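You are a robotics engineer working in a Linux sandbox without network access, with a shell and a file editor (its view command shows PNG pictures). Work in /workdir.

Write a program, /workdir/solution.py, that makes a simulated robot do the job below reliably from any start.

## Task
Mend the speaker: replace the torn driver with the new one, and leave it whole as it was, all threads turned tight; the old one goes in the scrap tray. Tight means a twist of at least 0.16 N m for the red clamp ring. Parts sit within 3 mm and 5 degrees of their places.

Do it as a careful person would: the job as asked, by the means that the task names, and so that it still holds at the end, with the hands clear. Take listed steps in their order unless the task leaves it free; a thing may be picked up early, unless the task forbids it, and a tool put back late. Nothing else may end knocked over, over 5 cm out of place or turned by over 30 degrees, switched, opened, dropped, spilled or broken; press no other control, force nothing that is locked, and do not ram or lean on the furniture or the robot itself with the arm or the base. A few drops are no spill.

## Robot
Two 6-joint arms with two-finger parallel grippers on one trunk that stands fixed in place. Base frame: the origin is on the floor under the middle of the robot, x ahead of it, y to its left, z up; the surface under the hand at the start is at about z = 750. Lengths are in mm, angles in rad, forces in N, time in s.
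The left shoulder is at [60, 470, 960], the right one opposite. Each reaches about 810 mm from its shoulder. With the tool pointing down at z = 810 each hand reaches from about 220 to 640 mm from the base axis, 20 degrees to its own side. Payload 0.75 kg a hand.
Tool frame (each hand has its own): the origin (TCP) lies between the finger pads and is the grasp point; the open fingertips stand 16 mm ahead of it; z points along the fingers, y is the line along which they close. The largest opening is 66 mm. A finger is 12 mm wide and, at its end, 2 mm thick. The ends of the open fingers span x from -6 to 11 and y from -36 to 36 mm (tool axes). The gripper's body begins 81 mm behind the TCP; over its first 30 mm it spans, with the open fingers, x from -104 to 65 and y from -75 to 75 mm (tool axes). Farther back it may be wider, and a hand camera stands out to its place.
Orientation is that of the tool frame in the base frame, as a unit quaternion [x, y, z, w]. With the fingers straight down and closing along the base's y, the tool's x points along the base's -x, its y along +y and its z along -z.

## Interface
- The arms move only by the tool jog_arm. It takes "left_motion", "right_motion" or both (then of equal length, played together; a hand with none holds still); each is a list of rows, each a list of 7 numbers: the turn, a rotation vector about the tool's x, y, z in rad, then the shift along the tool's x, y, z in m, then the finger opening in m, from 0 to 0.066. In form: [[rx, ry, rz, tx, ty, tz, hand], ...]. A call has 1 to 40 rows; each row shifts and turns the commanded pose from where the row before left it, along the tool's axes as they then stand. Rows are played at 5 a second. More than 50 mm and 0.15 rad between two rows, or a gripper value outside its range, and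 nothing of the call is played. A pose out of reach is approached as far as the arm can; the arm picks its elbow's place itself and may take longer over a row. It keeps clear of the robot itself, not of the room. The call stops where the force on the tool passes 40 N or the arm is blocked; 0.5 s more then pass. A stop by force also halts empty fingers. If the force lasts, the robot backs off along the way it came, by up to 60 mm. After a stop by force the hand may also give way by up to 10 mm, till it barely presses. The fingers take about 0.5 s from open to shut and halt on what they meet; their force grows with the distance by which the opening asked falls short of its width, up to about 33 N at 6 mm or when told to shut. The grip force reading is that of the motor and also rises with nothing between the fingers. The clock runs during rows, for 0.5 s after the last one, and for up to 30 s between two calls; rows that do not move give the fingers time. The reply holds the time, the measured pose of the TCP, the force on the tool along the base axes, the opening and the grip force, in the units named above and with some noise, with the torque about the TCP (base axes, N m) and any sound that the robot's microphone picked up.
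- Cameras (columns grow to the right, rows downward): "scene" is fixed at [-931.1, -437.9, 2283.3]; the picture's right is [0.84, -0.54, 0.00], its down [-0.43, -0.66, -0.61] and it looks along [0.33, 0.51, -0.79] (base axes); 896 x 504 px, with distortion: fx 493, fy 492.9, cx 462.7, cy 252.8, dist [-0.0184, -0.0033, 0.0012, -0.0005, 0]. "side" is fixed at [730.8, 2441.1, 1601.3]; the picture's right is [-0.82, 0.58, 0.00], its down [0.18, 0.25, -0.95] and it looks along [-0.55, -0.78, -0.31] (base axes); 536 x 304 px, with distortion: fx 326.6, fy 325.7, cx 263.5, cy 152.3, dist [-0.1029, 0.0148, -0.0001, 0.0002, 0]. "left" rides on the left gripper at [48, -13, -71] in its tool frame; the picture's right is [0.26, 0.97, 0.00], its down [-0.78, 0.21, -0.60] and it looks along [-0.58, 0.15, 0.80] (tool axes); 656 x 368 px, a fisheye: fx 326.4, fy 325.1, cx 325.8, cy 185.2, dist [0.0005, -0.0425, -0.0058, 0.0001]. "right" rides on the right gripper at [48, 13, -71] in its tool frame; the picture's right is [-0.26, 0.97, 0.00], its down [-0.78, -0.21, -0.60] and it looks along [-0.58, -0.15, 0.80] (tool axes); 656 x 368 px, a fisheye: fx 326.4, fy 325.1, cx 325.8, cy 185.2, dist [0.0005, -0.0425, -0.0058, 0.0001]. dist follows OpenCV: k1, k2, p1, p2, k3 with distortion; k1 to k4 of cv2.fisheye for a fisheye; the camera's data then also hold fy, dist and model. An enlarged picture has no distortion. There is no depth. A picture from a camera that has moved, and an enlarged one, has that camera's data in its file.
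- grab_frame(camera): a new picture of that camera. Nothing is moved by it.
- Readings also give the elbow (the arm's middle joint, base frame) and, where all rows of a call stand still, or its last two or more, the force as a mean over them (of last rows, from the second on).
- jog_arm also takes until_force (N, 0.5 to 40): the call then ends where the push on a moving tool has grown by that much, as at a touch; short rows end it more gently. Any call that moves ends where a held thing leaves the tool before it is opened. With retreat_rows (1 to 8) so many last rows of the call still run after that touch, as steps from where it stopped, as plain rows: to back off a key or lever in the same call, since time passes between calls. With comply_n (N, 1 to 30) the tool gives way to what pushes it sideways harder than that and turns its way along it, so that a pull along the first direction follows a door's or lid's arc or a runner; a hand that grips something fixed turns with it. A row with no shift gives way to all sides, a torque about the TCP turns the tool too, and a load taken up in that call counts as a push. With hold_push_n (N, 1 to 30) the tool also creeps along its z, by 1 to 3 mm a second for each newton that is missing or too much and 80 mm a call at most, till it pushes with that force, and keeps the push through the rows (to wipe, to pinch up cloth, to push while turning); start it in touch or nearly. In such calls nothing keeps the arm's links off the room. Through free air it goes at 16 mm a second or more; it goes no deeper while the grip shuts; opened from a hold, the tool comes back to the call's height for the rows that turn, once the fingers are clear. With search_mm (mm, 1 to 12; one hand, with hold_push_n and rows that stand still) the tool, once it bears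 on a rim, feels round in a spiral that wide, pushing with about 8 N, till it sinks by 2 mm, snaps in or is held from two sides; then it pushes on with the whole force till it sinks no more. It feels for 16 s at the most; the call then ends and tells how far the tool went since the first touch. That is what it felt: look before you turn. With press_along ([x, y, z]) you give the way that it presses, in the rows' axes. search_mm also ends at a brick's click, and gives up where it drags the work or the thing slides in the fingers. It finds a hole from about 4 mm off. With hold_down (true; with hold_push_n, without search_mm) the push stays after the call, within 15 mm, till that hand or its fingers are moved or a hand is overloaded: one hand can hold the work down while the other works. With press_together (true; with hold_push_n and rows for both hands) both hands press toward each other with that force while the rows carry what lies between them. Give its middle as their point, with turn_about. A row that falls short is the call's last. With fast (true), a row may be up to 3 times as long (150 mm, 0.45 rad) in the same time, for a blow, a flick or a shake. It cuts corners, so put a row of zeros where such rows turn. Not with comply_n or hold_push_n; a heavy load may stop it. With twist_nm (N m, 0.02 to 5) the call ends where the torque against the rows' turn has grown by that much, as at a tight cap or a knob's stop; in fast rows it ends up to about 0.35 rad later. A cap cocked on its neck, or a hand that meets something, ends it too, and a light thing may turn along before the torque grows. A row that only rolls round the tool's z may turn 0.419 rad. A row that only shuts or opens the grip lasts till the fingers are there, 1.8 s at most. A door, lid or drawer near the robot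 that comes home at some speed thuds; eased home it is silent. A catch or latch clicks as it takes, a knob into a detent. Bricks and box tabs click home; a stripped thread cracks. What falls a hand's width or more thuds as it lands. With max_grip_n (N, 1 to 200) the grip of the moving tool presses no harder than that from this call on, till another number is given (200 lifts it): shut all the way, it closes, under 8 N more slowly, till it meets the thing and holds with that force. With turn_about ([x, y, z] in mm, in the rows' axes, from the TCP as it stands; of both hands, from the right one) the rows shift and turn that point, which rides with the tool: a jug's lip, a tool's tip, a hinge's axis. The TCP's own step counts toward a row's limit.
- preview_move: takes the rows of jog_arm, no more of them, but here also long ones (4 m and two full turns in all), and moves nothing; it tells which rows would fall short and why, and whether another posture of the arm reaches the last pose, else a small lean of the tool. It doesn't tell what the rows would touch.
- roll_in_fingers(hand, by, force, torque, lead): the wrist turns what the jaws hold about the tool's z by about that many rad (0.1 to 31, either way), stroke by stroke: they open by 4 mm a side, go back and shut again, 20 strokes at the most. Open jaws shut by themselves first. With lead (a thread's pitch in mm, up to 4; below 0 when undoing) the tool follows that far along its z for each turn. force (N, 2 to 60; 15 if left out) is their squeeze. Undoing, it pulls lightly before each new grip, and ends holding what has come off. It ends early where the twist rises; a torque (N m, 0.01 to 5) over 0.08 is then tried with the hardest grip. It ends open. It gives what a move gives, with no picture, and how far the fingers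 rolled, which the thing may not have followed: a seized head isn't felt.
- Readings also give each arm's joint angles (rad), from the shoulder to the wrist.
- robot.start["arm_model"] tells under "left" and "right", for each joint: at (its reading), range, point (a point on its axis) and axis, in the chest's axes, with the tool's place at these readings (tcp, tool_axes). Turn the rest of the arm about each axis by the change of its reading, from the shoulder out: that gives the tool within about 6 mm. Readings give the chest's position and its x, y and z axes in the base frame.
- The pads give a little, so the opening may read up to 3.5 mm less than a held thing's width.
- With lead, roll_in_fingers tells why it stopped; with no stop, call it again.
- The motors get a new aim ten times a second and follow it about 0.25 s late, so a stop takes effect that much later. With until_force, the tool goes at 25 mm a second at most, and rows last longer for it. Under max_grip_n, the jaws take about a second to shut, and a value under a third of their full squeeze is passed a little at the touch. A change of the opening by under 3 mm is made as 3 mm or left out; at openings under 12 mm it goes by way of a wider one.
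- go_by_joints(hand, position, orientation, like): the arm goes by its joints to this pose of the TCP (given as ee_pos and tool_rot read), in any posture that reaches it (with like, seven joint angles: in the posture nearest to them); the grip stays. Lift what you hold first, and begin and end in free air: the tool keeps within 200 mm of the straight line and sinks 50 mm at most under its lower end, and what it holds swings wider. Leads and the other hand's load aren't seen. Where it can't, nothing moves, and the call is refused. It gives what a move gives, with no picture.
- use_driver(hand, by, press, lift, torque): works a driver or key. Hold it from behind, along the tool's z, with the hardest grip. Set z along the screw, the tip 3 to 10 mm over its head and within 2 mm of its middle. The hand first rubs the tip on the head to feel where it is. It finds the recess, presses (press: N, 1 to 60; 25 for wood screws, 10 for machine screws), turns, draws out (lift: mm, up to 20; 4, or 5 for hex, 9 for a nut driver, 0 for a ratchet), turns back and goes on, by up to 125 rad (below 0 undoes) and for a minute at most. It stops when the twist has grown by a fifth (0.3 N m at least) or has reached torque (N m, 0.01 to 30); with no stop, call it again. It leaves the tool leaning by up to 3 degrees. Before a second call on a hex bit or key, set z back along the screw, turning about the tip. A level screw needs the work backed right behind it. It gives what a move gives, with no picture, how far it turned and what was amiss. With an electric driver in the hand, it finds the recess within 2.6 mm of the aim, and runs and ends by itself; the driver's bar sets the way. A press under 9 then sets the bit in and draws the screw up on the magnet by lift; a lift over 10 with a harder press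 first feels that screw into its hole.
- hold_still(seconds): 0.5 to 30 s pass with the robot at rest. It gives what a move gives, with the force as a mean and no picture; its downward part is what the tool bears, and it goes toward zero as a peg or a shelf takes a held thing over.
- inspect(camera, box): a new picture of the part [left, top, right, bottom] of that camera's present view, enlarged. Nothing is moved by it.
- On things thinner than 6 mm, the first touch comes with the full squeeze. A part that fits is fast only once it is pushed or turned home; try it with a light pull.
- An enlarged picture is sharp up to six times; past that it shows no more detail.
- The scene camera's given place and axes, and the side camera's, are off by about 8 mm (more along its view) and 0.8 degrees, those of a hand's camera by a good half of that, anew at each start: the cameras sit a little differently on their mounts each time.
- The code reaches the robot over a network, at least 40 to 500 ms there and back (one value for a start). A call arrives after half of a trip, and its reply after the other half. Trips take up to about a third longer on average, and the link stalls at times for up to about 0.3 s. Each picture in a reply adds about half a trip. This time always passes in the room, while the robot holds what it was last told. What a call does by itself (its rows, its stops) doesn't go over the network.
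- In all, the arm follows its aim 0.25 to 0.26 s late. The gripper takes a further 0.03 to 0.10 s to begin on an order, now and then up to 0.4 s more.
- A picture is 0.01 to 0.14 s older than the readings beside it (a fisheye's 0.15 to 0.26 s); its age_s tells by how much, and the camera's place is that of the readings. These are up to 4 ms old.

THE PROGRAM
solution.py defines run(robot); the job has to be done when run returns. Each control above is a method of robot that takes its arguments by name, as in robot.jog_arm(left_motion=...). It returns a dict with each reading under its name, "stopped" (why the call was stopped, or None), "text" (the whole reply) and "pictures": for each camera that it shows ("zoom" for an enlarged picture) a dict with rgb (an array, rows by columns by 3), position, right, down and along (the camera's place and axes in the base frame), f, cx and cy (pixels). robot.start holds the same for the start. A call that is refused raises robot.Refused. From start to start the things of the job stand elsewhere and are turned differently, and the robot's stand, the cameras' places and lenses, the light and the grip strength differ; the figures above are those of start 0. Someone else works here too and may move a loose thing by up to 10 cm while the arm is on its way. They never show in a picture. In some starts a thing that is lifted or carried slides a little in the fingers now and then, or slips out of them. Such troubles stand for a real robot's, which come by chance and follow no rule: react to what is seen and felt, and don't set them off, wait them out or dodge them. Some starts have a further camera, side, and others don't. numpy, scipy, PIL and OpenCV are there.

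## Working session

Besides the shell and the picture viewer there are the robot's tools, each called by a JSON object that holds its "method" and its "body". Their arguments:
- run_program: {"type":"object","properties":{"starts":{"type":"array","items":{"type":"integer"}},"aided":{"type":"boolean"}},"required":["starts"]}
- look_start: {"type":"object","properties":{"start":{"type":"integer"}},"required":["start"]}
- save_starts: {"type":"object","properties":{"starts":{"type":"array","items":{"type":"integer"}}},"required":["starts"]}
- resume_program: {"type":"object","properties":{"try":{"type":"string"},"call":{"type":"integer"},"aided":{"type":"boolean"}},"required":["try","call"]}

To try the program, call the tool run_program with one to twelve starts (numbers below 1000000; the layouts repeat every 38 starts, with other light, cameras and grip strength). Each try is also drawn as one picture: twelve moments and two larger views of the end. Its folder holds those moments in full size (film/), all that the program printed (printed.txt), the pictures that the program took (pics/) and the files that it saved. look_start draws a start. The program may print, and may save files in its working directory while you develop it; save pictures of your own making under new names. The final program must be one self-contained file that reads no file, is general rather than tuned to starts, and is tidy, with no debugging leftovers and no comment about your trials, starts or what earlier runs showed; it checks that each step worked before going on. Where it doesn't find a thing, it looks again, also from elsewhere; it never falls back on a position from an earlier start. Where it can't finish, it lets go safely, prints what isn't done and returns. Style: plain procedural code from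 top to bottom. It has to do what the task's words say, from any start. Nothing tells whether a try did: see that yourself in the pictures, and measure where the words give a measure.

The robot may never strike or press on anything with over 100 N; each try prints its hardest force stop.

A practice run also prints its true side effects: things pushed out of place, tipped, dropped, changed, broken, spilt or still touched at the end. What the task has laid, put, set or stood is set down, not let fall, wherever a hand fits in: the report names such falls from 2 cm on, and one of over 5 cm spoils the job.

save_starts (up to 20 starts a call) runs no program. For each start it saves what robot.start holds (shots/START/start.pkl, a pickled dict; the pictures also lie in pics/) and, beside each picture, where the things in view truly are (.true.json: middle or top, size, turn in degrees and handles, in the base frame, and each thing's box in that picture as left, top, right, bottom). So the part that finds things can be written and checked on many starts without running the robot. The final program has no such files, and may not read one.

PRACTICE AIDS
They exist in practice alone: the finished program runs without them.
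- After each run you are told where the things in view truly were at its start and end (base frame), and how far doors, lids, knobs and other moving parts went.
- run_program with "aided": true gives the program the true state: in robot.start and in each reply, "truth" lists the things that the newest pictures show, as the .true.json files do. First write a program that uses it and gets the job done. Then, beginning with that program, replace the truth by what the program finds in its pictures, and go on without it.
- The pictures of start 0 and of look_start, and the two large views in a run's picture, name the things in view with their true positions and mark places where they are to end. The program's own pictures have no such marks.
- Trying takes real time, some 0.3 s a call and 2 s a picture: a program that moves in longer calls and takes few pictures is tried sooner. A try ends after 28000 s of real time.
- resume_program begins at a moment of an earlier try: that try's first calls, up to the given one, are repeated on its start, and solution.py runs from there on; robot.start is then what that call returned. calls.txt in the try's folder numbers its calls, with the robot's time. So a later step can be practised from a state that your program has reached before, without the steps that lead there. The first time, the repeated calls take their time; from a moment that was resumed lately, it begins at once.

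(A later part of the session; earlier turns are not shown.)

View /tmp/m.png

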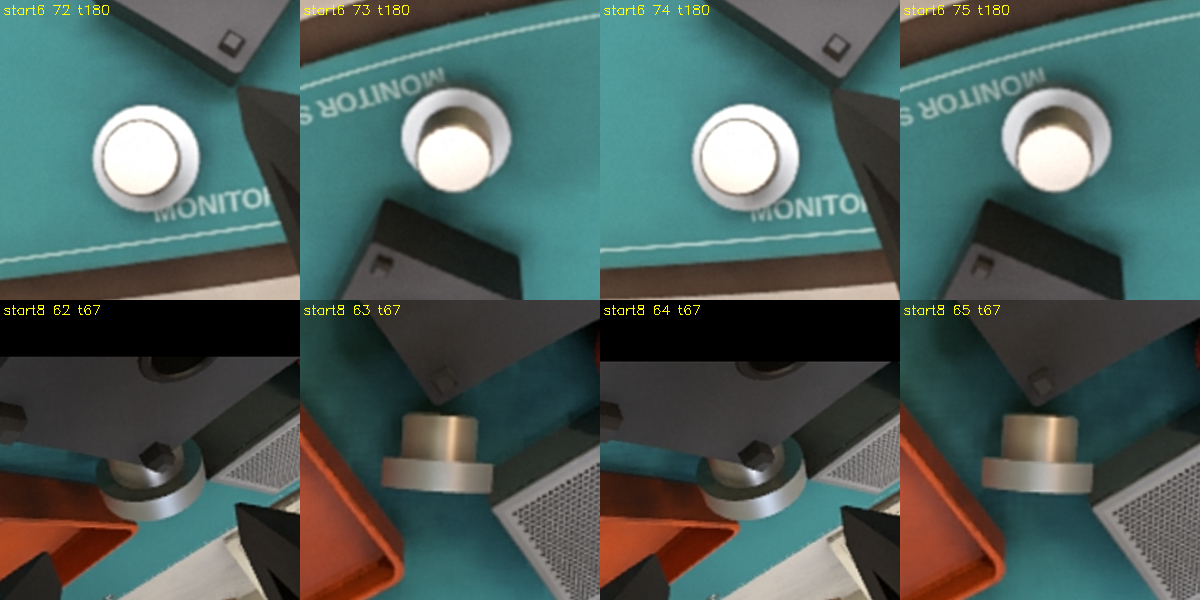

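```bash
cd /workdir && wc -l src/*.py && cat src/a_geom.py src/b_move.py
```

```text
  216 src/a_geom.py
  259 src/b_move.py
  238 src/c_vis.py
  515 src/d_find.py
  276 src/e_plan.py
  606 src/f_job.py
 2110 total
"""Mend the speaker: grille off, clamp ring off, driver swapped, ring tight, grille on.

Lengths are in mm, angles in rad; poses are 4 x 4 matrices in the base frame.
"""
from itertools import product

import cv2
import numpy as np
from scipy.spatial import ConvexHull
from scipy.spatial.transform import Rotation

HANDS = ("left", "right")
SIDE = {"left": 1, "right": -1}
OTHER = {"left": "right", "right": "left"}
UP = np.array([0.0, 0.0, 1.0])
MAT = 757.0      # height of the work mat
TRAVEL = 865.0   # from this height on an empty hand passes over everything on the mat

ROBOT = {}       # the robot and its newest readings
ARM = {}         # per hand: kinematics, calibration, last command, what it holds
PLACE = {}       # per standing thing: the pose of the middle of its top face


class Mishap(Exception):
    """A step did not work out; it is tried anew after another look."""


# ---------------------------------------------------------------- geometry

def rot(v):
    return cv2.Rodrigues(np.asarray(v, float))[0]


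def rotvec(R):
    return Rotation.from_matrix(R[:3, :3]).as_rotvec()


def frame(R=np.eye(3), t=(0, 0, 0)):
    T = np.eye(4)
    T[:3, :3], T[:3, 3] = R, t
    return T


def shift(x, y, z):
    return frame(t=(x, y, z))


def upright(x, y, z, yaw=0.0):
    return frame(rot([0, 0, yaw]), (x, y, z))


def inv(T):
    return frame(T[:3, :3].T, -T[:3, :3].T @ T[:3, 3])


def put(T, points):
    return np.asarray(points, float) @ T[:3, :3].T + T[:3, 3]


def nudge(x):
    return frame(rot(x[3:6]), x[:3])


def gap_between(A, B):
    """The shift and turn that lead from pose A to pose B, in A's axes."""
    D = inv(A) @ B
    return np.r_[D[:3, 3], rotvec(D)]


def yaw_of(T):
    return np.arctan2(T[1, 0], T[0, 0])


def tilt_of(T):
    return np.arccos(np.clip(T[2, 2], -1, 1))


def lies(T):
    """Whether a thing lies on its side or leans."""
    return tilt_of(T) > 0.17


def overturned(T):
    return tilt_of(T) > 2.3


def on_side(position, heading, tilt):
    return upright(*position, heading) @ frame(rot([0, tilt, 0]))


def axis_heading(T):
    return np.arctan2(T[1, 2], T[0, 2])


def wrap(angle):
    return (angle + np.pi) % (2 * np.pi) - np.pi


def tool(position, heading, lean=0.0):
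    """Fingers down, the camera looking toward heading; lean tips the fingers that way too."""
    return frame(rot([0, 0, heading]) @ np.diag([-1.0, 1, -1]) @ rot([0, -lean, 0]), position)


def raised(T, by):
    return shift(0, 0, by) @ T


def aloft(T):
    return raised(T, max(0.0, TRAVEL - T[2, 3]))


def level(T):
    return upright(*T[:3, 3], yaw_of(T))


def distance(A, B):
    return np.linalg.norm(A[:2, 3] - B[:2, 3])


def between(A, B, s):
    R = A[:3, :3] @ rot(s * rotvec(A[:3, :3].T @ B[:3, :3]))
    return frame(R, (1 - s) * A[:3, 3] + s * B[:3, 3])


# ---------------------------------------------------------------- kinematics

JOINTS = [0, 1, 3, 4, 5, 6]
SPAN, REACH = 606.0, 588.0   # from shoulder to wrist: with the arm straight, and at most in work
MOUNT = {"left": frame(rot([-0.544, -0.4183, 1.2641]), (48, -12.8, -70.7)),
         "right": frame(rot([-0.4484, -0.5822, 1.759]), (48, 12.8, -70.7))}


def square_up(R):
    U, _, Vt = np.linalg.svd(np.asarray(R, float))
    return U @ Vt


def forward(hand, q):
    """The tool's pose and its Jacobian at these joint angles."""
    arm = ARM[hand]
    R, t = np.eye(3), np.zeros(3)
    points, axes = np.zeros((6, 3)), np.zeros((6, 3))
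    for j in range(6):
        points[j], axes[j] = R @ arm["point"][j] + t, R @ arm["axis"][j]
        R = R @ rot(arm["axis"][j] * (q[j] - arm["at"][j]))
        t = points[j] - R @ arm["point"][j]
    T = frame(R, t) @ arm["tool"]
    return T, np.vstack([np.cross(axes, T[:3, 3] - points).T, axes.T])


def true_tool(hand, q, fault=None):
    """Where the tool really is at these motor angles, given the joints' offsets and sag."""
    fault = ARM[hand]["fault"] if fault is None else fault
    return forward(hand, q + fault[:6] + fault[6:12] * forward(hand, q)[1][2] / 500)


def true_camera(hand, q, fault=None):
    fault = ARM[hand]["fault"] if fault is None else fault
    return true_tool(hand, q, fault)[0] @ ARM[hand]["mount"] @ nudge(fault[12:])


def solve(hand, goal, q):
    """The motor angles near q that bring the tool nearest to goal, and by how much they miss it."""
    scale, damping, least = np.array([1, 1, 1, 200, 200, 200]), 4.0, np.inf
    low, high = ARM[hand]["range"].T
    for _ in range(40):
        T, J = true_tool(hand, np.array(q))
        miss = scale * np.r_[goal[:3, 3] - T[:3, 3], rotvec(goal[:3, :3] @ T[:3, :3].T)]
        if np.linalg.norm(miss) < least:
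            J = J * scale[:, None]
            best, least, normal, pull, damping = np.array(q), np.linalg.norm(miss), J.T @ J, J.T @ miss, max(4, damping / 3)
        else:
            damping *= 10
        if least < 0.01:
            break
        step = np.linalg.solve(normal + damping * np.eye(6), pull)
        q = np.clip(best + step * min(1, 0.4 / (np.abs(step).max() + 1e-9)), low + 0.03, high - 0.03)
    return best, least


def stretch(hand, goal):
    """How far the wrist is from the shoulder."""
    return np.linalg.norm(put(goal, [0, 0, -200]) - ARM[hand]["point"][1])


def nearest_first(T):
    """The hands, the one on this pose's side first."""
    return HANDS if T[1, 3] > 0 else HANDS[::-1]


def bearing(hand, T):
    """The direction from the shoulder to a pose."""
    x, y = T[:2, 3] - ARM[hand]["point"][0, :2]
    return np.arctan2(y, x)


def easy(hand, goal):
    """Whether a pose lies well within reach, with the wrist bent and not wound up."""
    length = stretch(hand, goal)
    if not 240 < length < REACH:
        return False
    wrist = goal @ shift(0, 0, -200)
    slope = np.arcsin((wrist[2, 3] - ARM[hand]["point"][1, 2]) / length) - np.arccos(length / SPAN)
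    _, across, along = goal[:3, :3].T @ rot([0, 0, bearing(hand, wrist)]) @ rot([0, -slope, 0])
    hinge = np.cross([1, 0, 0], along)
    hinge /= np.linalg.norm(hinge) + 1e-9
    return 0.33 < np.arccos(along[0]) < 2.0 and hinge[1] > 0 and hinge @ across > -0.9


def posture(hand, goal):
    """The elbow-up, unflipped posture for a pose, or None if there is none."""
    radial = bearing(hand, goal @ shift(0, 0, -200))
    twist = wrap(np.arctan2(-goal[0, 1], goal[1, 1]) - radial)
    seed = [radial * ARM[hand]["axis"][0][2], 0.55, 1.2, 0, 1.3, SIDE[hand] * np.clip(twist, -2.9, 2.9)]
    q, miss = solve(hand, goal, seed)
    return q if miss < 0.1 and q[4] > 0.15 and abs(q[3]) < 2 else None


# ---------------------------------------------------------------- moving
# The joints are soft and stick. Each is commanded a little ahead of where it is to go.

PLAY = np.array([[-2, 3], [-46, -3], [-14, 3], [-4, 4], [-8, 3], [-4, 4]]) / 1000  # backward, forward
STIFFNESS = np.array([90, 200, 200, 12, 40, 11.0])                                # N m per rad
FINE = [0, 1, 4, 5]                                                               # waist, shoulder, wrist, roll


def read(reply):
    """Note a reply's readings."""
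    ROBOT["reply"] = reply
    ROBOT["heard"] += str(reply.get("heard", ""))
    for hand, arm in ARM.items():
        q = np.array(reply[hand + "_joint angles"])[JOINTS]
        T, J = forward(hand, q)
        miss = np.array(reply[hand + "_ee_pos"]) - T[:3, 3]
        arm["q"] = q + J[:3].T @ np.linalg.solve(J[:3] @ J[:3].T + 150.0 ** 2 * np.eye(3), miss)
        arm["width"] = reply[hand + "_finger_gap"]
    return reply


def latched():
    """Whether the grille was last heard snapping on rather than popping off."""
    return ROBOT["heard"].rfind("snap") >= ROBOT["heard"].rfind("pop")


def set_up(robot):
    start = robot.start
    for store in (ROBOT, ARM, PLACE):
        store.clear()
    ROBOT.update(robot=robot, lens={hand: start["pictures"][hand] for hand in HANDS}, sightings=[],
                 heard="", threaded=True, undone=0.0, fallen=set(), bare=np.ones(CELLS.shape[:2], bool))
    chest = np.array([0, 0, start["chest position"][2]])
    for hand in HANDS:
        model = start["arm_model"][hand]
        axis = np.array(model["axis"])[JOINTS]
        ARM[hand] = {"at": np.array(model["at"])[JOINTS], "range": np.array(model["range"])[JOINTS],
                     "point": np.array(model["point"])[JOINTS] + chest,
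                     "axis": axis / np.linalg.norm(axis, axis=1)[:, None],
                     "tool": frame(square_up(model["tool_axes"]).T, model["tcp"] + chest),
                     "fault": np.zeros(18), "mount": MOUNT[hand], "play": PLAY.copy(),
                     "opening": 66.0, "grips": None, "holds": None, "grasp": None,
                     "parked": False, "anchored": False}
    read(start)
    for arm in ARM.values():
        arm["order"] = arm["q"] + PLAY.mean(1)


def where(hand):
    return true_tool(hand, ARM[hand]["q"])[0]


def play(hand, orders, **options):
    """Play a list of commanded joint angles."""
    arm, todo = ARM[hand], [ARM[hand]["order"]]
    arm["parked"] = False
    for order in orders:
        step = gap_between(forward(hand, todo[-1])[0], forward(hand, order)[0])
        turn = 0.4 if (order[:5] == todo[-1][:5]).all() else 0.14
        count = int(max(np.linalg.norm(step[:3]) / 45, np.linalg.norm(step[3:]) / turn)) + 1
        todo += list(np.linspace(todo[-1], order, count + 1)[1:])
    for first in range(0, len(todo) - 1, 40):
        poses = [forward(hand, order)[0] for order in todo[first:first + 41]]
        steps = [gap_between(a, b) for a, b in zip(poses, poses[1:])]
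        rows = [[*step[3:].tolist(), *(step[:3] / 1000).tolist(), arm["opening"] / 1000] for step in steps]
        reply = read(ROBOT["robot"].jog_arm(**{hand + "_motion": rows}, **options))
        arm["order"] = todo[first + len(rows)]
        if reply["stopped"]:   # each arm's command is then its pose at the stop, with its sag made up for
            for each in ARM.values():
                each.update(order=each["q"] + each["play"].mean(1), anchored=False)
            arm["order"][5] -= forward(hand, arm["q"])[1][3:, 5] @ reply[hand + "_torque"] / STIFFNESS[5]
        if arm["grips"] and arm["width"] < WIDTH[arm["grips"]] - 5:
            name, arm["grips"] = arm["grips"], None
            raise Mishap("the %s slipped out of the fingers" % name)
        if reply["stopped"]:
            break
    return reply


def follow(hand, path, free=True):
    """Make the joints follow a path in spite of their friction; in free air, learn that friction."""
    arm = ARM[hand]
    low, high = arm["play"].T
    orders, way, rest = [], np.zeros(6), path[0]
    for q in path[1:]:
        moving = np.abs(q - rest) > 0.0005
        way, rest = np.where(moving, np.sign(q - rest), way), np.where(moving, q, rest)
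        lead = (low + high) / 2 + way * (high - low) / 2
        orders += [rest + lead] if orders else [path[0] + lead, rest + lead]
    if play(hand, orders + orders[-1:])["stopped"]:
        raise Mishap("the %s hand ran into something" % hand)
    for j in np.flatnonzero(way) if free else ():
        end = int(way[j] > 0)
        change = 0.5 * np.clip(rest[j] - arm["q"][j], -0.015, 0.015)
        arm["play"][j, end] += change
        if arm["play"][j, 1] - arm["play"][j, 0] < 0.5 * np.ptp(PLAY[j]):
            arm["play"][j, 1 - end] += change
    arm["play"] = np.clip(arm["play"], PLAY - 0.03, PLAY + 0.03)


def move(hand, *goals, step=20.0, free=True):
    """Go along straight lines through these poses."""
    path, T = [ARM[hand]["q"]], where(hand)
    for goal in goals:
        gap = gap_between(T, goal)
        count = int(max(np.linalg.norm(gap[:3]) / step, np.linalg.norm(gap[3:]) / 0.09)) + 1
        for k in range(1, count + 1):
            path.append(solve(hand, between(T, goal, k / count), path[-1])[0])
        T = goal
    follow(hand, path, free)


def steer(hand, q, goal, joints):
    """The angles at which the tool has goal's position and turn about its z, if only these joints move."""
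    q = q.copy()
    for _ in range(3):
        T, J = true_tool(hand, q)
        miss = np.r_[goal[:3, 3] - T[:3, 3], 100 * gap_between(T, goal)[5]]
        J = np.vstack([J[:3], 100 * T[:3, 2] @ J[3:]])[:, joints]
        q[joints] += np.linalg.solve(J.T @ J + 20 ** 2 * np.eye(len(joints)), J.T @ miss)
    return q


def short_way(hand, q, goal, step=2.5):
    """A straight path that leaves out the elbow, whose jerks are too coarse for fine work."""
    start = true_tool(hand, q)[0]
    count = int(np.linalg.norm(goal[:3, 3] - start[:3, 3]) / step) + 1
    return list(np.linspace(q, steer(hand, q, goal, FINE), count + 1))


def creep(hand, goal, free=False):
    follow(hand, short_way(hand, ARM[hand]["q"], goal), free)


def settle(hand, goal, within, height=2.5):
    """Correct a hand in free air until it is this close to the goal sideways, and in height."""
    for rounds in range(6):
        T = where(hand)
        above, turn = T[2, 3] - goal[2, 3], np.abs(gap_between(T, goal)[3:])
        if above > 8 and rounds:
            raise Mishap("the hand came down on something")
        if turn[:2].max() > 0.03:
            move(hand, goal, step=5)
        elif distance(T, goal) > within or abs(above) > height or turn[2] > 0.01:
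            creep(hand, raised(goal, above) if abs(above) < height else goal, free=True)
        else:
            break


def shoulder_to(hand, q, z):
    """The angles at which the tool is at this height, if only the shoulder moves."""
    q = q.copy()
    for _ in range(3):
        T, J = true_tool(hand, q)
        q[1] += (z - T[2, 3]) / J[2, 1]
    return q


def thread_through(hand, gate, depth):
    """Pass exactly through a pose, by the shoulder alone once the other joints are set, and go on straight down."""
    arm, z = ARM[hand], gate[2, 3]
    q = solve(hand, gate, arm["q"])[0]
    move(hand, true_tool(hand, shoulder_to(hand, q, z + 7))[0], step=5)
    for _ in range(8):
        miss = gap_between(true_tool(hand, shoulder_to(hand, arm["q"], z))[0], gate)
        if np.hypot(*miss[:2]) < 0.5 and abs(miss[5]) < 0.006:
            break
        q = steer(hand, arm["q"], gate, FINE)
        q[1] = arm["q"][1] if where(hand)[2, 3] > z + 3.5 else shoulder_to(hand, q, z + 7)[1]
        follow(hand, [arm["q"], q])
    arc = list(np.linspace(arm["q"], shoulder_to(hand, arm["q"], z - 3), 6))
    follow(hand, arc[:-1] + short_way(hand, arc[-1], raised(gate, -depth)), free=False)


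def anchor(hand):
    """Rows are steps from the robot's commanded pose; after the start or a stop, set that to a known one."""
    arm = ARM[hand]
    order = arm["q"] + PLAY.mean(1)
    T = forward(hand, order)[0]
    try:
        read(ROBOT["robot"].go_by_joints(hand=hand, position=T[:3, 3].tolist(),
                                         orientation=Rotation.from_matrix(T[:3, :3]).as_quat().tolist(),
                                         like=list(ROBOT["reply"][hand + "_joint angles"])))
    except ROBOT["robot"].Refused:
        return
    arm.update(order=order, play=PLAY.copy(), anchored=True)


def swing(hand, goal):
    """Go to a pose joint by joint, through free air."""
    start, end = ARM[hand]["q"], posture(hand, goal)
    if end is None:
        raise Mishap("a pose is out of the %s hand's reach" % hand)
    count = 2
    while True:
        path = list(np.linspace(start, end, count))
        poses = [forward(hand, q)[0] for q in path]
        steps = np.array([gap_between(a, b) for a, b in zip(poses, poses[1:])])
        excess = np.linalg.norm(steps.reshape(-1, 2, 3) / [[25], [0.12]], axis=2).max()
        if excess <= 1:
            return follow(hand, path)
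        count = int(count * excess) + 1


def travel(hand, goal):
    """Take an empty hand up, over and down to a pose."""
    if where(hand)[2, 3] < TRAVEL - 10:
        move(hand, aloft(where(hand)), step=12)
    if not ARM[hand]["anchored"]:
        anchor(hand)
    swing(hand, aloft(goal))
    if goal[2, 3] < TRAVEL:
        move(hand, goal, step=12)


def park(hand):
    if not ARM[hand]["parked"]:
        travel(hand, tool((340, SIDE[hand] * 330, 960), -SIDE[hand] * 0.4))
        ARM[hand]["parked"] = True


def relax(hand):
    """Command the middle of each joint's play: the hand stays put and bears on nothing."""
    arm = ARM[hand]
    order = arm["q"] + arm["play"].mean(1)
    return play(hand, [(arm["order"] + order) / 2, order])


def bear_down(hand, force):
    """Press straight down on what the hand touches."""
    arm = ARM[hand]
    J = forward(hand, arm["q"])[1]
    way = np.sign(np.linalg.solve(J, [0, 0, -1, 0, 0, 0])) * [0, 1, 0, 0, 0, 0]
    order = arm["q"] + arm["play"].mean(1) + way * np.ptp(arm["play"], axis=1) / 2 - force * J[2] / 1000 / STIFFNESS
    return play(hand, list(np.linspace(arm["order"], order, 5)[1:]) + [order])


def grip(hand, opening):
    ARM[hand].update(opening=float(opening), grips=None)
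    play(hand, [ARM[hand]["order"]])
    return ARM[hand]["width"]


def roll(hand, angle, step, **options):
    """Roll the wrist alone to this angle; above 0 lies anticlockwise, seen from above."""
    arm = ARM[hand]
    order = np.r_[arm["order"][:5], angle * roll_sense(hand)]
    count = int(abs(order[5] - arm["order"][5]) / step) + 1
    return play(hand, list(np.linspace(arm["order"], order, count + 1)[1:]) + [order], **options)


def roll_sense(hand):
    return np.sign(forward(hand, ARM[hand]["q"])[1][5, 5])


def rolled(hand):
    return ARM[hand]["q"][5] * roll_sense(hand)
```

```bash
cd /workdir && cat src/e_plan.py
```

```text
# ---------------------------------------------------------------- planning

CELLS = np.mgrid[AREA[0]:AREA[1]:4, AREA[2]:AREA[3]:4, MAT:MAT + 1][..., 0].transpose(1, 2, 0)
LEANS = (0.0, 0.3, 0.6)
DEPTH = {"speaker": 35, "housing": 10, "grille": 13, "ring": 11, "old driver": 6.5, "new driver": 6.5}  # of the fingertips
ALONG = {"speaker": (0, -14, 14), "housing": (0, -14, 14), "grille": (0, -20, 20, -36, 36)}  # where a box may be taken
OPENING = {"speaker": 66, "housing": 66, "grille": 66, "ring": 60, "old driver": 54, "new driver": 54}


def footprint(name, T, margin):
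    """The map's cells under a thing."""
    x, y = np.abs(put(inv(middle_of(name, T)), CELLS)[..., :2]).transpose(2, 0, 1)
    a, b = HALF[name]
    return np.hypot(x, y) < a + margin if name in ROUND else np.hypot(np.maximum(x - a, 0), np.maximum(y - b, 0)) < margin


def map_mat(pictures):
    """Note where the teal mat is bare of its pink holder and all else. What a known thing hides is taken to be bare."""
    seen, green, pink = np.zeros((3, *CELLS.shape[:2]))
    for picture in pictures:
        picture = dict(picture, hidden=picture["hidden"].copy())
        for name, T in PLACE.items():
            cover(picture, put(inv(eye(picture)) @ T, corners(name) * [1 + 4 / HALF[name][0], 1 + 4 / HALF[name][1], 1]))
        uv = pixels(picture, put(inv(eye(picture)), CELLS.reshape(-1, 3))).reshape(*CELLS.shape[:2], 2)
        colours, shows = sample(picture["soft"], uv), ~unseen(picture, uv) * (1 if calibrated(picture["hand"]) else 0.1)
        seen += shows
        green += shows * teal(colours)
        pink += shows * reddish(colours, 1.15)
    surely = cv2.morphologyEx(np.uint8(green > 0.6 * seen), cv2.MORPH_OPEN, np.ones((7, 7)))
    _, patches, sizes, _ = cv2.connectedComponentsWithStats(surely)
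    mat = np.argwhere(sizes[patches, cv2.CC_STAT_AREA] * surely > 600)[:, ::-1].astype(np.int32)
    within = cv2.fillConvexPoly(np.zeros_like(surely), cv2.convexHull(mat), 1)
    bare = cv2.morphologyEx(within * (green >= 0.25 * seen), cv2.MORPH_CLOSE, np.ones((3, 3))) > 0
    ROBOT["bare"] = bare & (cv2.morphologyEx(np.uint8(pink > 0.25 * seen), cv2.MORPH_CLOSE, np.ones((7, 7))) == 0)


def relief(*ignored):
    """How high things stand above the mat, cell by cell; what is not bare mat counts as a low obstacle."""
    heights = np.where(ROBOT["bare"], 0.0, 9.0)
    shapes = [(name, T) for name, T in PLACE.items() if name not in ignored]
    shapes += [("ring", T @ shift(BOSS, 0, 10)) for name, T in shapes if name == "housing"]   # the bare boss
    for name, T in shapes:
        heights = np.maximum(heights, footprint(name, T, 2) * (put(T, corners(name))[:, 2].max() - MAT))
    return cv2.dilate(heights, np.ones((3, 3)))


def cell_of(points):
    return np.clip(np.round((points[..., :2] - CELLS[0, 0, :2]) / 4).astype(int), 0, np.array(CELLS.shape[:2]) - 1)


def height_under(heights, points):
    cells = cell_of(points)
    return heights[cells[..., 0], cells[..., 1]]


def hand_points(opening):
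    """Points on the parts of the hand that come lowest, in the tool's axes."""
    half, points = opening / 2, []
    for a, b in (((-3, half, 16), (-12, half + 3, -14)), ((10, half, 16), (14, half + 3, -14)),
                 ((-3, half + 3, 16), (-33, half + 35, -55)), ((10, half + 3, 16), (28, half + 35, -55)),
                 ((55, 0, -74), (55, 24, -74)), ((65, 0, -88), (65, 24, -88)), ((25, 0, -81), (25, 75, -81)),
                 ((-92, 0, -93), (-92, 21, -93)), ((-112, 0, -104), (-112, 21, -104))):
        points += list(np.linspace(a, b, 8))
    return np.vstack([points, np.multiply(points, [1, -1, 1])])


def workable(hand, T, opening, heights):
    """Whether the hand can come down to this pose from above without meeting anything."""
    if not (easy(hand, T) and easy(hand, aloft(T))):
        return False
    points = put(T, hand_points(opening))
    return (points[:, 2] > MAT + height_under(heights, points) + 2).all()


def grasp_pose(name, T, turn, lean, along=0.0, depth=None):
    """The tool's pose that has the fingertips at the sides of a thing; turn is from its long axis."""
    tips = put(T, [along, 0, -(depth or DEPTH[name])])
    return tool(tips, yaw_of(T) + turn, lean) @ shift(0 if name == "ring" else -3, 0, -16)


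def turns(hand, name, T):
    """The ways round in which a hand may take a thing, the handiest first."""
    ahead = bearing(hand, T) - yaw_of(T)
    if name in ROUND:
        return [ahead + extra for extra in (0, 0.4, -0.4, 0.8, -0.8, 1.2, -1.2)]
    return sorted((turn for turn in (0, np.pi) if abs(wrap(turn - ahead)) < 2.4), key=lambda turn: abs(wrap(turn - ahead)))


def on_mat(name, T):
    return T[2, 3] < MAT + HEIGHT[name] + 3.5


def ways_to_take(hand, name, T, lean, along, heights):
    """The turns at which a hand can take or leave a thing at this pose; a seat has room round it."""
    return [turn for turn in turns(hand, name, T)
            if workable(hand, grasp_pose(name, T, turn, lean, along), OPENING[name], heights * on_mat(name, T))]


def direct_leg(name, source, target, leans, heights, alongs=(0,)):
    """How one hand brings a thing from source to target: (hand, (turn, lean, along), target), or None."""
    for along, lean, hand in product(alongs, leans, nearest_first(target)):
        ends = ways_to_take(hand, name, target, lean, along, heights)
        for turn in ways_to_take(hand, name, source, lean, along, heights) if ends else ():
            if name in ROUND:
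                return hand, (turn, lean, along), target @ upright(0, 0, 0, ends[0] - turn)
            if turn in ends:
                return hand, (turn, lean, along), target
    return None


def scatter(T):
    """Where a thing may come to stand that is set down at this pose."""
    return (shift(x, y, 0) @ T @ upright(0, 0, 0, turn) for x, y, turn in ((4, 4, 0.04), (4, -4, -0.04), (-3, 0, 0)))


def leans_for(name):
    return LEANS if on_mat(name, PLACE[name]) else LEANS[:1]


def can_take(name):
    return bool(direct_leg(name, PLACE[name], PLACE[name], leans_for(name), relief(name), ALONG.get(name, (0,))))


def next_leg(name, target, leans):
    """The first leg of a thing's way to a target and whether it is the last, or None; else it ends on the bare mat."""
    if not can_take(name):
        return None
    source, heights, alongs, first_leans = PLACE[name], relief(name), ALONG.get(name, (0,)), leans_for(name)
    leg = direct_leg(name, source, target, [lean for lean in leans if lean in first_leans], heights, alongs[:3])
    if leg:
        return leg, True
    fallback = None
    for spot in free_spots(name, between(source, target, 0.5)):
        leg = direct_leg(name, spot, target, leans, heights) and direct_leg(name, source, spot, first_leans, heights, alongs)
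        if leg and all(direct_leg(name, T, target, leans, heights) for T in scatter(spot)):
            return leg, False
        fallback = fallback or leg
    return fallback and (fallback, False)


def free_spots(name, near, lanes=()):
    """Poses at which a thing can stand on bare mat: first the near ones that are roomy and off these lanes."""
    free = np.uint8(relief(name) == 0)
    for other in ROBOT["fallen"] & set(PLACE) - {name}:
        free[footprint(other, PLACE[other], 30)] = 0
    quiet = free.copy()
    for lane in lanes:
        cv2.line(quiet, *[cell_of(T[:3, 3])[::-1].tolist() for T in lane], 0, 10)
    rooms = [4 * cv2.distanceTransform(area, cv2.DIST_L2, 5) for area in (free, quiet)]
    middles = CELLS[:80:3, ::3].reshape(-1, 3)
    a, b = HALF[name]
    core = corners(name) * [1 - 8 / a, 1 - 8 / b, 0]
    core = np.vstack([core, core / 2])
    spots = []
    for swivel in [0] if name in ROUND else np.arange(-1.2, 1.21, 0.15):
        yaw = yaw_of(near) + swivel
        margin, berth = [height_under(room, middles[:, None] + put(upright(0, 0, 0, yaw), core)).min(1) - 8 for room in rooms]
        cost = np.linalg.norm(middles[:, :2] - near[:2, 3], axis=1) + 70 * abs(swivel)
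        cost += 6 * np.maximum(0, 25 - margin) + 4 * np.maximum(0, 45 - berth)
        spots += [(c, x, y, yaw) for c, (x, y, _) in zip(cost[margin > 6], middles[margin > 6])]
    for _, x, y, yaw in sorted(spots):
        yield upright(x, y, MAT + HEIGHT[name], yaw)


def worker_for(speaker, spare=0):
    """The hand that best reaches the boss and the middle of a speaker from straight above, or None."""
    def strain(hand):
        return max(stretch(hand, tool((*put(speaker, [x, 0, 0])[:2], TRAVEL), 0)) for x in (0, BOSS))

    hand = min(HANDS, key=strain)
    return hand if strain(hand) < REACH - spare else None


def pull_poses(speaker, puller):
    """Both hands lean apart along the speaker: one on the grille, the other below it on the housing."""
    end = SIDE[puller] * np.sign(speaker[1, 0])
    turn = np.pi * (end > 0)
    return {puller: grasp_pose("speaker", speaker, turn, 0.8, 2 * end, 12),
            OTHER[puller]: grasp_pose("speaker", speaker, turn + np.pi, 0.85, -12 * end, 40)}


def puller_for(speaker, heights, spare=0):
    """The hand that pulls the grille off a speaker at this pose, or None if the job cannot be done there."""
    worker = worker_for(speaker, spare + 10)
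    for puller in (worker, OTHER[worker]) if worker else ():
        if all(workable(hand, T, 66, heights) and stretch(hand, T) < REACH - spare
               for hand, T in pull_poses(speaker, puller).items()):
            return puller
    return None


def work_spot(name):
    """The nearest pose at which a thing is in comfortable reach; the speaker, of both hands."""
    heights = relief(name)
    for spare in (45, 25, 0):
        for spot in free_spots(name, PLACE[name]):
            if all(worker_for(T, spare + 10) and (name != "speaker" or puller_for(T, heights, spare)) for T in scatter(spot)):
                return spot
    raise RuntimeError("there is no room on the mat for the %s" % name)


def drivers_ways():
    """The poses that each driver has yet to pass: where it is, where it is handed from arm to arm, and its seat."""
    ways = []
    for name, leans in (("old driver", LEANS), ("new driver", LEANS[:1])):
        if name in PLACE and SEAT[name][0] in PLACE:
            leg, last = next_leg(name, seat_of(name), leans) or (None, True)
            ways.append([PLACE[name], *([] if last else [leg[2]]), seat_of(name)])
    return ways


def spot_aside(hand):
    """Where the hand can leave what it holds: if possible out of the way, and one leg from the housing."""
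    name, grasp, heights = ARM[hand]["holds"], ARM[hand]["grasp"], relief()
    ways, best, least = drivers_ways(), ARM[hand]["source"], np.inf
    relays = [T for way in ways for T in way[1:-1]]
    for spot in free_spots(name, held(hand), [lane for way in ways for lane in zip(way, way[1:])]):
        flaws = 2 * any((np.abs(gap_between(spot, T)[:2]) < np.add(HALF[name], 45)).all() for T in relays)
        if flaws < least and workable(hand, spot @ inv(grasp), OPENING[name], heights):
            flaws += name in SEAT and not all(direct_leg(name, T, seat_of(name), LEANS[:1], heights) for T in scatter(spot))
            if flaws < least:
                best, least = spot, flaws
            if least == 0:
                break
    return best


def askew_grasp(name, heading, lean, beyond):
    """The tool's pose nearest to this heading and lean that closes across a round part, however that lies."""
    T = tool(put(PLACE[name], [0, 0, 4 - HEIGHT[name] if overturned(PLACE[name]) else -4.7]), heading, lean)
    hinge = np.cross(PLACE[name][:3, 2], T[:3, 1])
    skew = np.arcsin(PLACE[name][:3, 2] @ T[:3, 1])
    return frame(rot(skew * hinge / (np.linalg.norm(hinge) + 1e-9)) @ T[:3, :3], T[:3, 3]) @ shift(-4, 0, beyond - 16), skew


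def lookout(T):
    """A pose short of a grasp from which the camera sees what is to be taken."""
    return raised(T, 60) if T[2, 0] > 0 else T @ shift(0, 0, -60)


def way_to_stand(name, opening, beyond, heights):
    """How to take a fallen round part and stand it up: (hand, opening, grasp's figures, the tool's last pose), or None.

    One grasp turns it by a quarter turn at most; an overturned part is first laid on its side."""
    ways = []
    for heading, lean in product(axis_heading(PLACE[name]) + np.arange(24) * np.pi / 12, (0, -0.2, 0.35, -0.38, 0.65, -0.55, 0.85)):
        T, skew = askew_grasp(name, heading, lean, beyond)
        x, _, z = PLACE[name][:3, 2] @ T[:3, :3]
        last_lean = np.clip(np.arctan2(-x, -z), -0.55, 0.95)
        left_over = abs(np.arctan2(-x, -z) - last_lean)
        cost = 2 * left_over + abs(skew) + 0.3 * abs(lean) + 0.3 * abs(last_lean)
        if abs(skew) < 0.5 and left_over < 1.9:
            ways += [(cost + stretch(hand, T) / 1000, hand, (heading, lean, beyond), last_lean) for hand in HANDS
                     if workable(hand, T, opening, heights) and workable(hand, lookout(T), opening, heights)]
    spots = list(free_spots(name, PLACE[name]))[:300]
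    for _, hand, figures, last_lean in sorted(ways):
        body = put(inv(askew_grasp(name, *figures)[0]) @ PLACE[name], corners(name))
        for spot, swivel in product(spots, (0, 0.7, -0.7, 1.4, -1.4, 2.1, -2.1)):
            T = tool((*spot[:2, 3], 0), bearing(hand, spot) + swivel, last_lean)
            T = raised(T, MAT - put(T, body)[:, 2].min())
            if workable(hand, T, OPENING[name], heights):
                return hand, opening, figures, T
    return None


def room_for(name):
    """The nearest loose neighbour of a thing that can be moved away, and where to; or None."""
    for margin, (other, T) in product((8, 16, 28), PLACE.items()):
        loose = other not in (name, "tray") and on_mat(other, T) and not lies(T) and not lies_on(name, other)
        if loose and (footprint(name, PLACE[name], margin) & footprint(other, T, 1)).any():
            spot = work_spot(other)
            if next_leg(other, spot, LEANS):
                return other, spot
    return None
```

```bash
cd /workdir && cat src/f_job.py | head -330
```

```text
# ---------------------------------------------------------------- taking and laying

def find(hand, name, heading=None):
    """Look at a thing where it should stand. If it stands elsewhere, the step has to be planned anew."""
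    before = PLACE[name]
    if not look_at(hand, name, heading):
        locate(name)
    if has_moved(name, before):
        raise Mishap("the %s has moved" % name)


def confirm(hand, name, picture=None, sure=0.0):
    """Measure a thing anew from where the hand is; a match below sure only tells that it is still there."""
    before = PLACE[name]
    match = see(hand, name, picture)
    if not match or has_moved(name, before):
        raise Mishap("the %s is not where it was" % name)
    if match < sure:
        note(name, before)


def shut(hand, name):
    if abs(grip(hand, 0) - WIDTH[name]) > 2.5:
        raise Mishap("the fingers missed the %s" % name)
    ARM[hand]["grips"] = name


def come_round(hand, goal, above):
    """Line the open fingers up this far above a grasp and lower them to it."""
    move(hand, raised(goal, above), step=8)
    settle(hand, raised(goal, above), 1.2, 4)
    move(hand, goal, step=4, free=False)
    if where(hand)[2, 3] > goal[2, 3] + 6:
        raise Mishap("the fingers came down on something")
    settle(hand, goal, 0.9, 2)


def reach_for(hand, name, way):
    """Bring the open fingers to the sides of a thing."""
    def goal():
        return grasp_pose(name, PLACE[name], *way)

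    ARM[hand]["opening"] = OPENING[name]
    find(hand, name, yaw_of(PLACE[name]) + way[0])
    travel(hand, raised(goal(), DEPTH[name] + 25))
    confirm(hand, name, None, 0.7 if name in ROUND else 0.85)
    come_round(hand, goal(), DEPTH[name] + 9)


def note_grasp(hand, name):
    riders = {rider: inv(PLACE[name]) @ PLACE[rider] for rider in PLACE if lies_on(rider, name)}
    for rider in riders:
        del PLACE[rider]
    grasp = inv(where(hand)) @ PLACE[name]
    grasp[1, 3] = 0
    ARM[hand].update(holds=name, grasp=grasp, riders=riders, source=PLACE.pop(name))
    ROBOT["fallen"].discard(name)
    if not lies(held(hand)):
        see_held(hand)


def note_release(hand, T):
    arm = ARM[hand]
    PLACE[arm["holds"]], arm["holds"] = T, None
    PLACE.update({rider: T @ seat for rider, seat in arm["riders"].items()})


def holding_at(hand, T):
    """The tool's pose that has the held thing at this pose."""
    return T @ inv(ARM[hand]["grasp"])


def carry(hand, target):
    """Bring the held thing over a pose, low, but clear of all that stands on the way."""
    arm, start, heights = ARM[hand], held(hand), relief()
    points = np.vstack([corners(arm["holds"]) * [size, size, 1] for size in (0.4, 0.8, 1.15)]
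                       + [put(inv(arm["grasp"]), hand_points(arm["width"]))])
    length = max(distance(start, target), 60 * abs(wrap(yaw_of(target) - yaw_of(start))))
    way = [level(between(start, target, s)) for s in np.linspace(0, 1, int(length / 10) + 2)]
    margin = 18 if arm["holds"] in ("speaker", "housing") else 10   # the arm sags under these
    clear = MAT + margin + np.array([(height_under(heights, put(T, points)) - points[:, 2]).max() for T in way])
    steps = np.abs(np.arange(len(way))[:, None] - np.arange(len(way)))
    tops = (clear - 7 * np.maximum(0, steps - 2)).max(1)
    if start[2, 3] < tops[0] - 3:
        move(hand, raised(where(hand), tops[0] - start[2, 3]), step=5, free=False)
    move(hand, *[holding_at(hand, raised(T, top - T[2, 3])) for T, top in zip(way[1:], tops[1:])], step=15)


def let_go(hand):
    name, T = ARM[hand]["holds"], held(hand)
    note_release(hand, T if tilt_of(T) > 1.2 else level(T))
    relax(hand)
    grip(hand, OPENING[name])
    move(hand, raised(where(hand), DEPTH[name] + 12), step=4)


def set_down(hand, spot):
    """Stand the held thing on the mat, or in the tray."""
    name = ARM[hand]["holds"]
    carry(hand, spot)
    see_held(hand)
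    move(hand, holding_at(hand, raised(spot, 8)), step=5)
    move(hand, holding_at(hand, raised(spot, -7)), step=2.5, free=False)
    if held(hand)[2, 3] > spot[2, 3] + 5:
        raise Mishap("something lies where the %s was to stand" % name)
    let_go(hand)


def target_of(hand):
    """The seat of the held part; a round one keeps the turn that suits the arm."""
    name = ARM[hand]["holds"]
    seat, T = seat_of(name), held(hand)
    return upright(*seat[:3, 3], yaw_of(T) + wrap(bearing(hand, seat) - bearing(hand, T))) if name in ROUND else seat


def fit_in(hand, entry, rest):
    """Lower the held part into its seat. It meets that at the height entry above it and comes to lie at rest."""
    name = ARM[hand]["holds"]
    for x, y in ((0, 0), (0, 0), (1.3, 0), (-1.3, 0), (0, 1.2), (0, -1.2)):
        carry(hand, target_of(hand))
        picture = photo(hand)
        see_held(hand, picture)
        if name in ROUND:
            confirm(hand, "housing", picture, 0.85)
        target = target_of(hand) @ shift(x, y, 0)
        thread_through(hand, holding_at(hand, raised(target, entry)), entry - rest + 6)
        if held(hand)[2, 3] < target[2, 3] + (entry + rest) / 2:
            return
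    raise Mishap("the %s does not go in" % name)


def stand_up(name):
    """Take a round part that lies askew or hemmed in and stand it on the open mat; or else make room for that."""
    ROBOT["fallen"].add(name)
    look_for(name)
    heights = relief(name)
    way = way_to_stand(name, OPENING[name], 5, heights)
    neighbour = not way and room_for(name)
    if neighbour:
        return bring(*neighbour)
    way = way or way_to_stand(name, WIDTH[name] + 9, 2.5, cv2.erode(heights, np.ones((3, 3))))
    if not way:
        raise Mishap("no hand can take the %s as it lies" % name)
    hand, opening, figures, end = way
    ARM[hand]["opening"] = opening
    park(OTHER[hand])
    travel(hand, lookout(askew_grasp(name, *figures)[0]))
    confirm(hand, name, None, 0.7)
    come_round(hand, askew_grasp(name, *figures)[0], 32)
    shut(hand, "magnet" if name != "ring" and overturned(PLACE[name]) else name)
    note_grasp(hand, name)
    travel(hand, raised(end, 12))
    move(hand, raised(end, -5), step=2.5, free=False)
    let_go(hand)
    take_stock(name)


def plan(name, target, leans):
    way = next_leg(name, target, leans)
    if not way:
        for other in [other for other, T in PLACE.items() if other == name or on_mat(other, T)]:
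            look_for(other)
        raise Mishap("no hand can bring the %s to its place" % name)
    return way


def fetch(name, leans, target=None):
    """Take a thing with a hand that reaches the target, or its seat, handing it on by way of the mat if need be."""
    for _ in range(6):
        if name in ROUND and (lies(PLACE[name]) or not can_take(name)):
            stand_up(name)
            continue
        (hand, way, stop), last = plan(name, seat_of(name) if target is None else target, leans)
        if last and target is None:
            find(hand, SEAT[name][0], yaw_of(stop) + way[0])
            if name == "grille":
                travel(hand, raised(grasp_pose(name, seat_of(name), *way), 25))
                confirm(hand, "housing", None, 0.85)
        reach_for(hand, name, way)
        shut(hand, name)
        note_grasp(hand, name)
        if last:
            return hand
        set_down(hand, stop)
    raise Mishap("the %s cannot be brought within reach" % name)


def is_seated(name, within):
    return name in PLACE and (np.abs(gap_between(seat_of(name), PLACE[name])[:3]) < within).all()


def looks_seated(hand, name, within):
    """See whether a part lies in its seat."""
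    host = SEAT[name][0]
    for turn in (0, 0.6):
        if not look_at(hand, host, bearing(hand, PLACE[host]) + turn):
            locate(host)
        if see(hand, name) and is_seated(name, within):
            return True
    locate(name)
    return False


def tray_filled():
    """See whether something covers part of the tray's floor."""
    hand = nearest_first(PLACE["tray"])[0]
    if not look_at(hand, "tray"):
        return False
    picture, floor = photo(hand), np.mgrid[-38:39:3, -28:29:3, -8:-7].reshape(3, -1).T
    return (~reddish(colours_at(picture, inv(eye(picture)) @ PLACE["tray"], floor), 1.3)).sum() > 0.13 * len(floor)


def take_stock(name):
    """See where a thing that slipped out has landed, and whether the housing has stayed put."""
    if name == "old driver" and distance(PLACE[name], PLACE["tray"]) < 110 and tray_filled():
        return note(name, seat_of(name))
    ROBOT["fallen"].add(name)
    look_for(name)
    if name == "grille" and is_seated(name, (10, 10, 14)):
        note_closed()
    elif "housing" in PLACE and name not in ("housing", "grille"):
        place = PLACE.pop(name)
        look_for("housing")
        PLACE[name] = place
    if name in PLACE and on_mat(name, PLACE[name]) and not lies(PLACE[name]):
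        ROBOT["fallen"].discard(name)


def note_closed():
    PLACE["speaker"] = PLACE.pop("grille")
    for name in ("housing", "ring", "old driver", "new driver"):
        if name in PLACE and distance(PLACE[name], PLACE["speaker"]) < 35:
            del PLACE[name]


def withdraw(hand):
    """Take the grille up off the housing, then over the ring and away from the other hand."""
    for _ in range(3):
        lift = MAT + HEIGHT["speaker"] + 31 - held(hand)[2, 3]
        if lift > 3:
            move(hand, raised(where(hand), lift), step=4, free=False)
    start = raised(where(hand), max(0, MAT + HEIGHT["speaker"] + 46 - held(hand)[2, 3]))
    away = start[:3, 2] * [-1, -1, 0] / np.linalg.norm(start[:2, 2])
    move(hand, shift(*10 * away) @ start, shift(*70 * away) @ start, step=6)


def clear_hands():
    """Put down what the hands hold, open them and take them out of the way. Looks for what has slipped out."""
    lost = []
    for hand in sorted(HANDS, key=lambda hand: -where(hand)[2, 3]):
        arm = ARM[hand]
        name = arm["holds"]
        if name and not arm["grips"]:
            lost.append(name)
            note_release(hand, upright(*held(hand)[:2, 3], MAT + HEIGHT[name], yaw_of(held(hand))))
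        if arm["holds"] == "grille" and ARM[OTHER[hand]]["grips"]:
            withdraw(hand)
        if not arm["holds"] and not arm["parked"]:
            arm.update(grips=None, anchored=False)
            relax(hand)
            if arm["width"] > 25:
                grip(hand, min(66, arm["width"] + 18))
            move(hand, aloft(where(hand)), step=8, free=False)
            arm["opening"] = 66
            park(hand)
    for hand in HANDS:
        if ARM[hand]["holds"]:
            see_held(hand)
            set_down(hand, spot_aside(hand))
            park(hand)
    for name in lost:
        take_stock(name)


# ---------------------------------------------------------------- the ring's thread

STROKE = 2.7   # the wrist rolls this far either way
FREE = 4.8     # the ring rests this far above its seat where its thread begins
PITCH = 1.5


def regrip_ring(hand, angle, way):
    """Open the fingers round the ring on the boss, roll to this angle and grip it anew, ready to turn it that way."""
    arm = ARM[hand]
    relax(hand)
    if arm["opening"] == 0:
        grip(hand, 55)
    leads = []
    for goal in (angle - 0.1 * way, angle):
        roll(hand, goal, 0.35)
        leads.append(arm["order"][5] - arm["q"][5])
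    arm["play"][5] = sorted(leads)
    confirm(hand, "ring")
    T = where(hand)
    settle(hand, grasp_pose("ring", PLACE["ring"], np.arctan2(-T[0, 1], T[1, 1]) - yaw_of(PLACE["ring"]), 0), 1.0)
    shut(hand, "ring")


def twist(hand):
    """The torque that the wrist's roll bears, beyond its friction."""
    arm = ARM[hand]
    lead = arm["order"][5] - arm["q"][5]
    return abs(lead - np.clip(lead, *arm["play"][5])) * STIFFNESS[5]


def housing_turn(hand):
    """By how much the housing has turned on the mat since it was last seen."""
    before = PLACE["housing"]
    see(hand, "housing")
    return wrap(yaw_of(PLACE["housing"]) - yaw_of(before))


def lifts_off(hand):
    """Try whether the gripped ring comes away without the housing."""
    start, housing, ring = where(hand), PLACE["housing"], PLACE["ring"]
    move(hand, raised(start, 10), step=2, free=False)
    picture = photo(hand)
    PLACE["ring"] = raised(ring, where(hand)[2, 3] - start[2, 3])
    see(hand, "ring", picture)
    top = PLACE.pop("ring")
    see(hand, "housing", picture)
    PLACE["ring"] = top
    if top[2, 3] > seat_of("ring")[2, 3] + FREE + 3.5:
        return True
    move(hand, start, step=2, free=False)
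    note("housing", housing)
    PLACE["ring"] = ring
    return False
```

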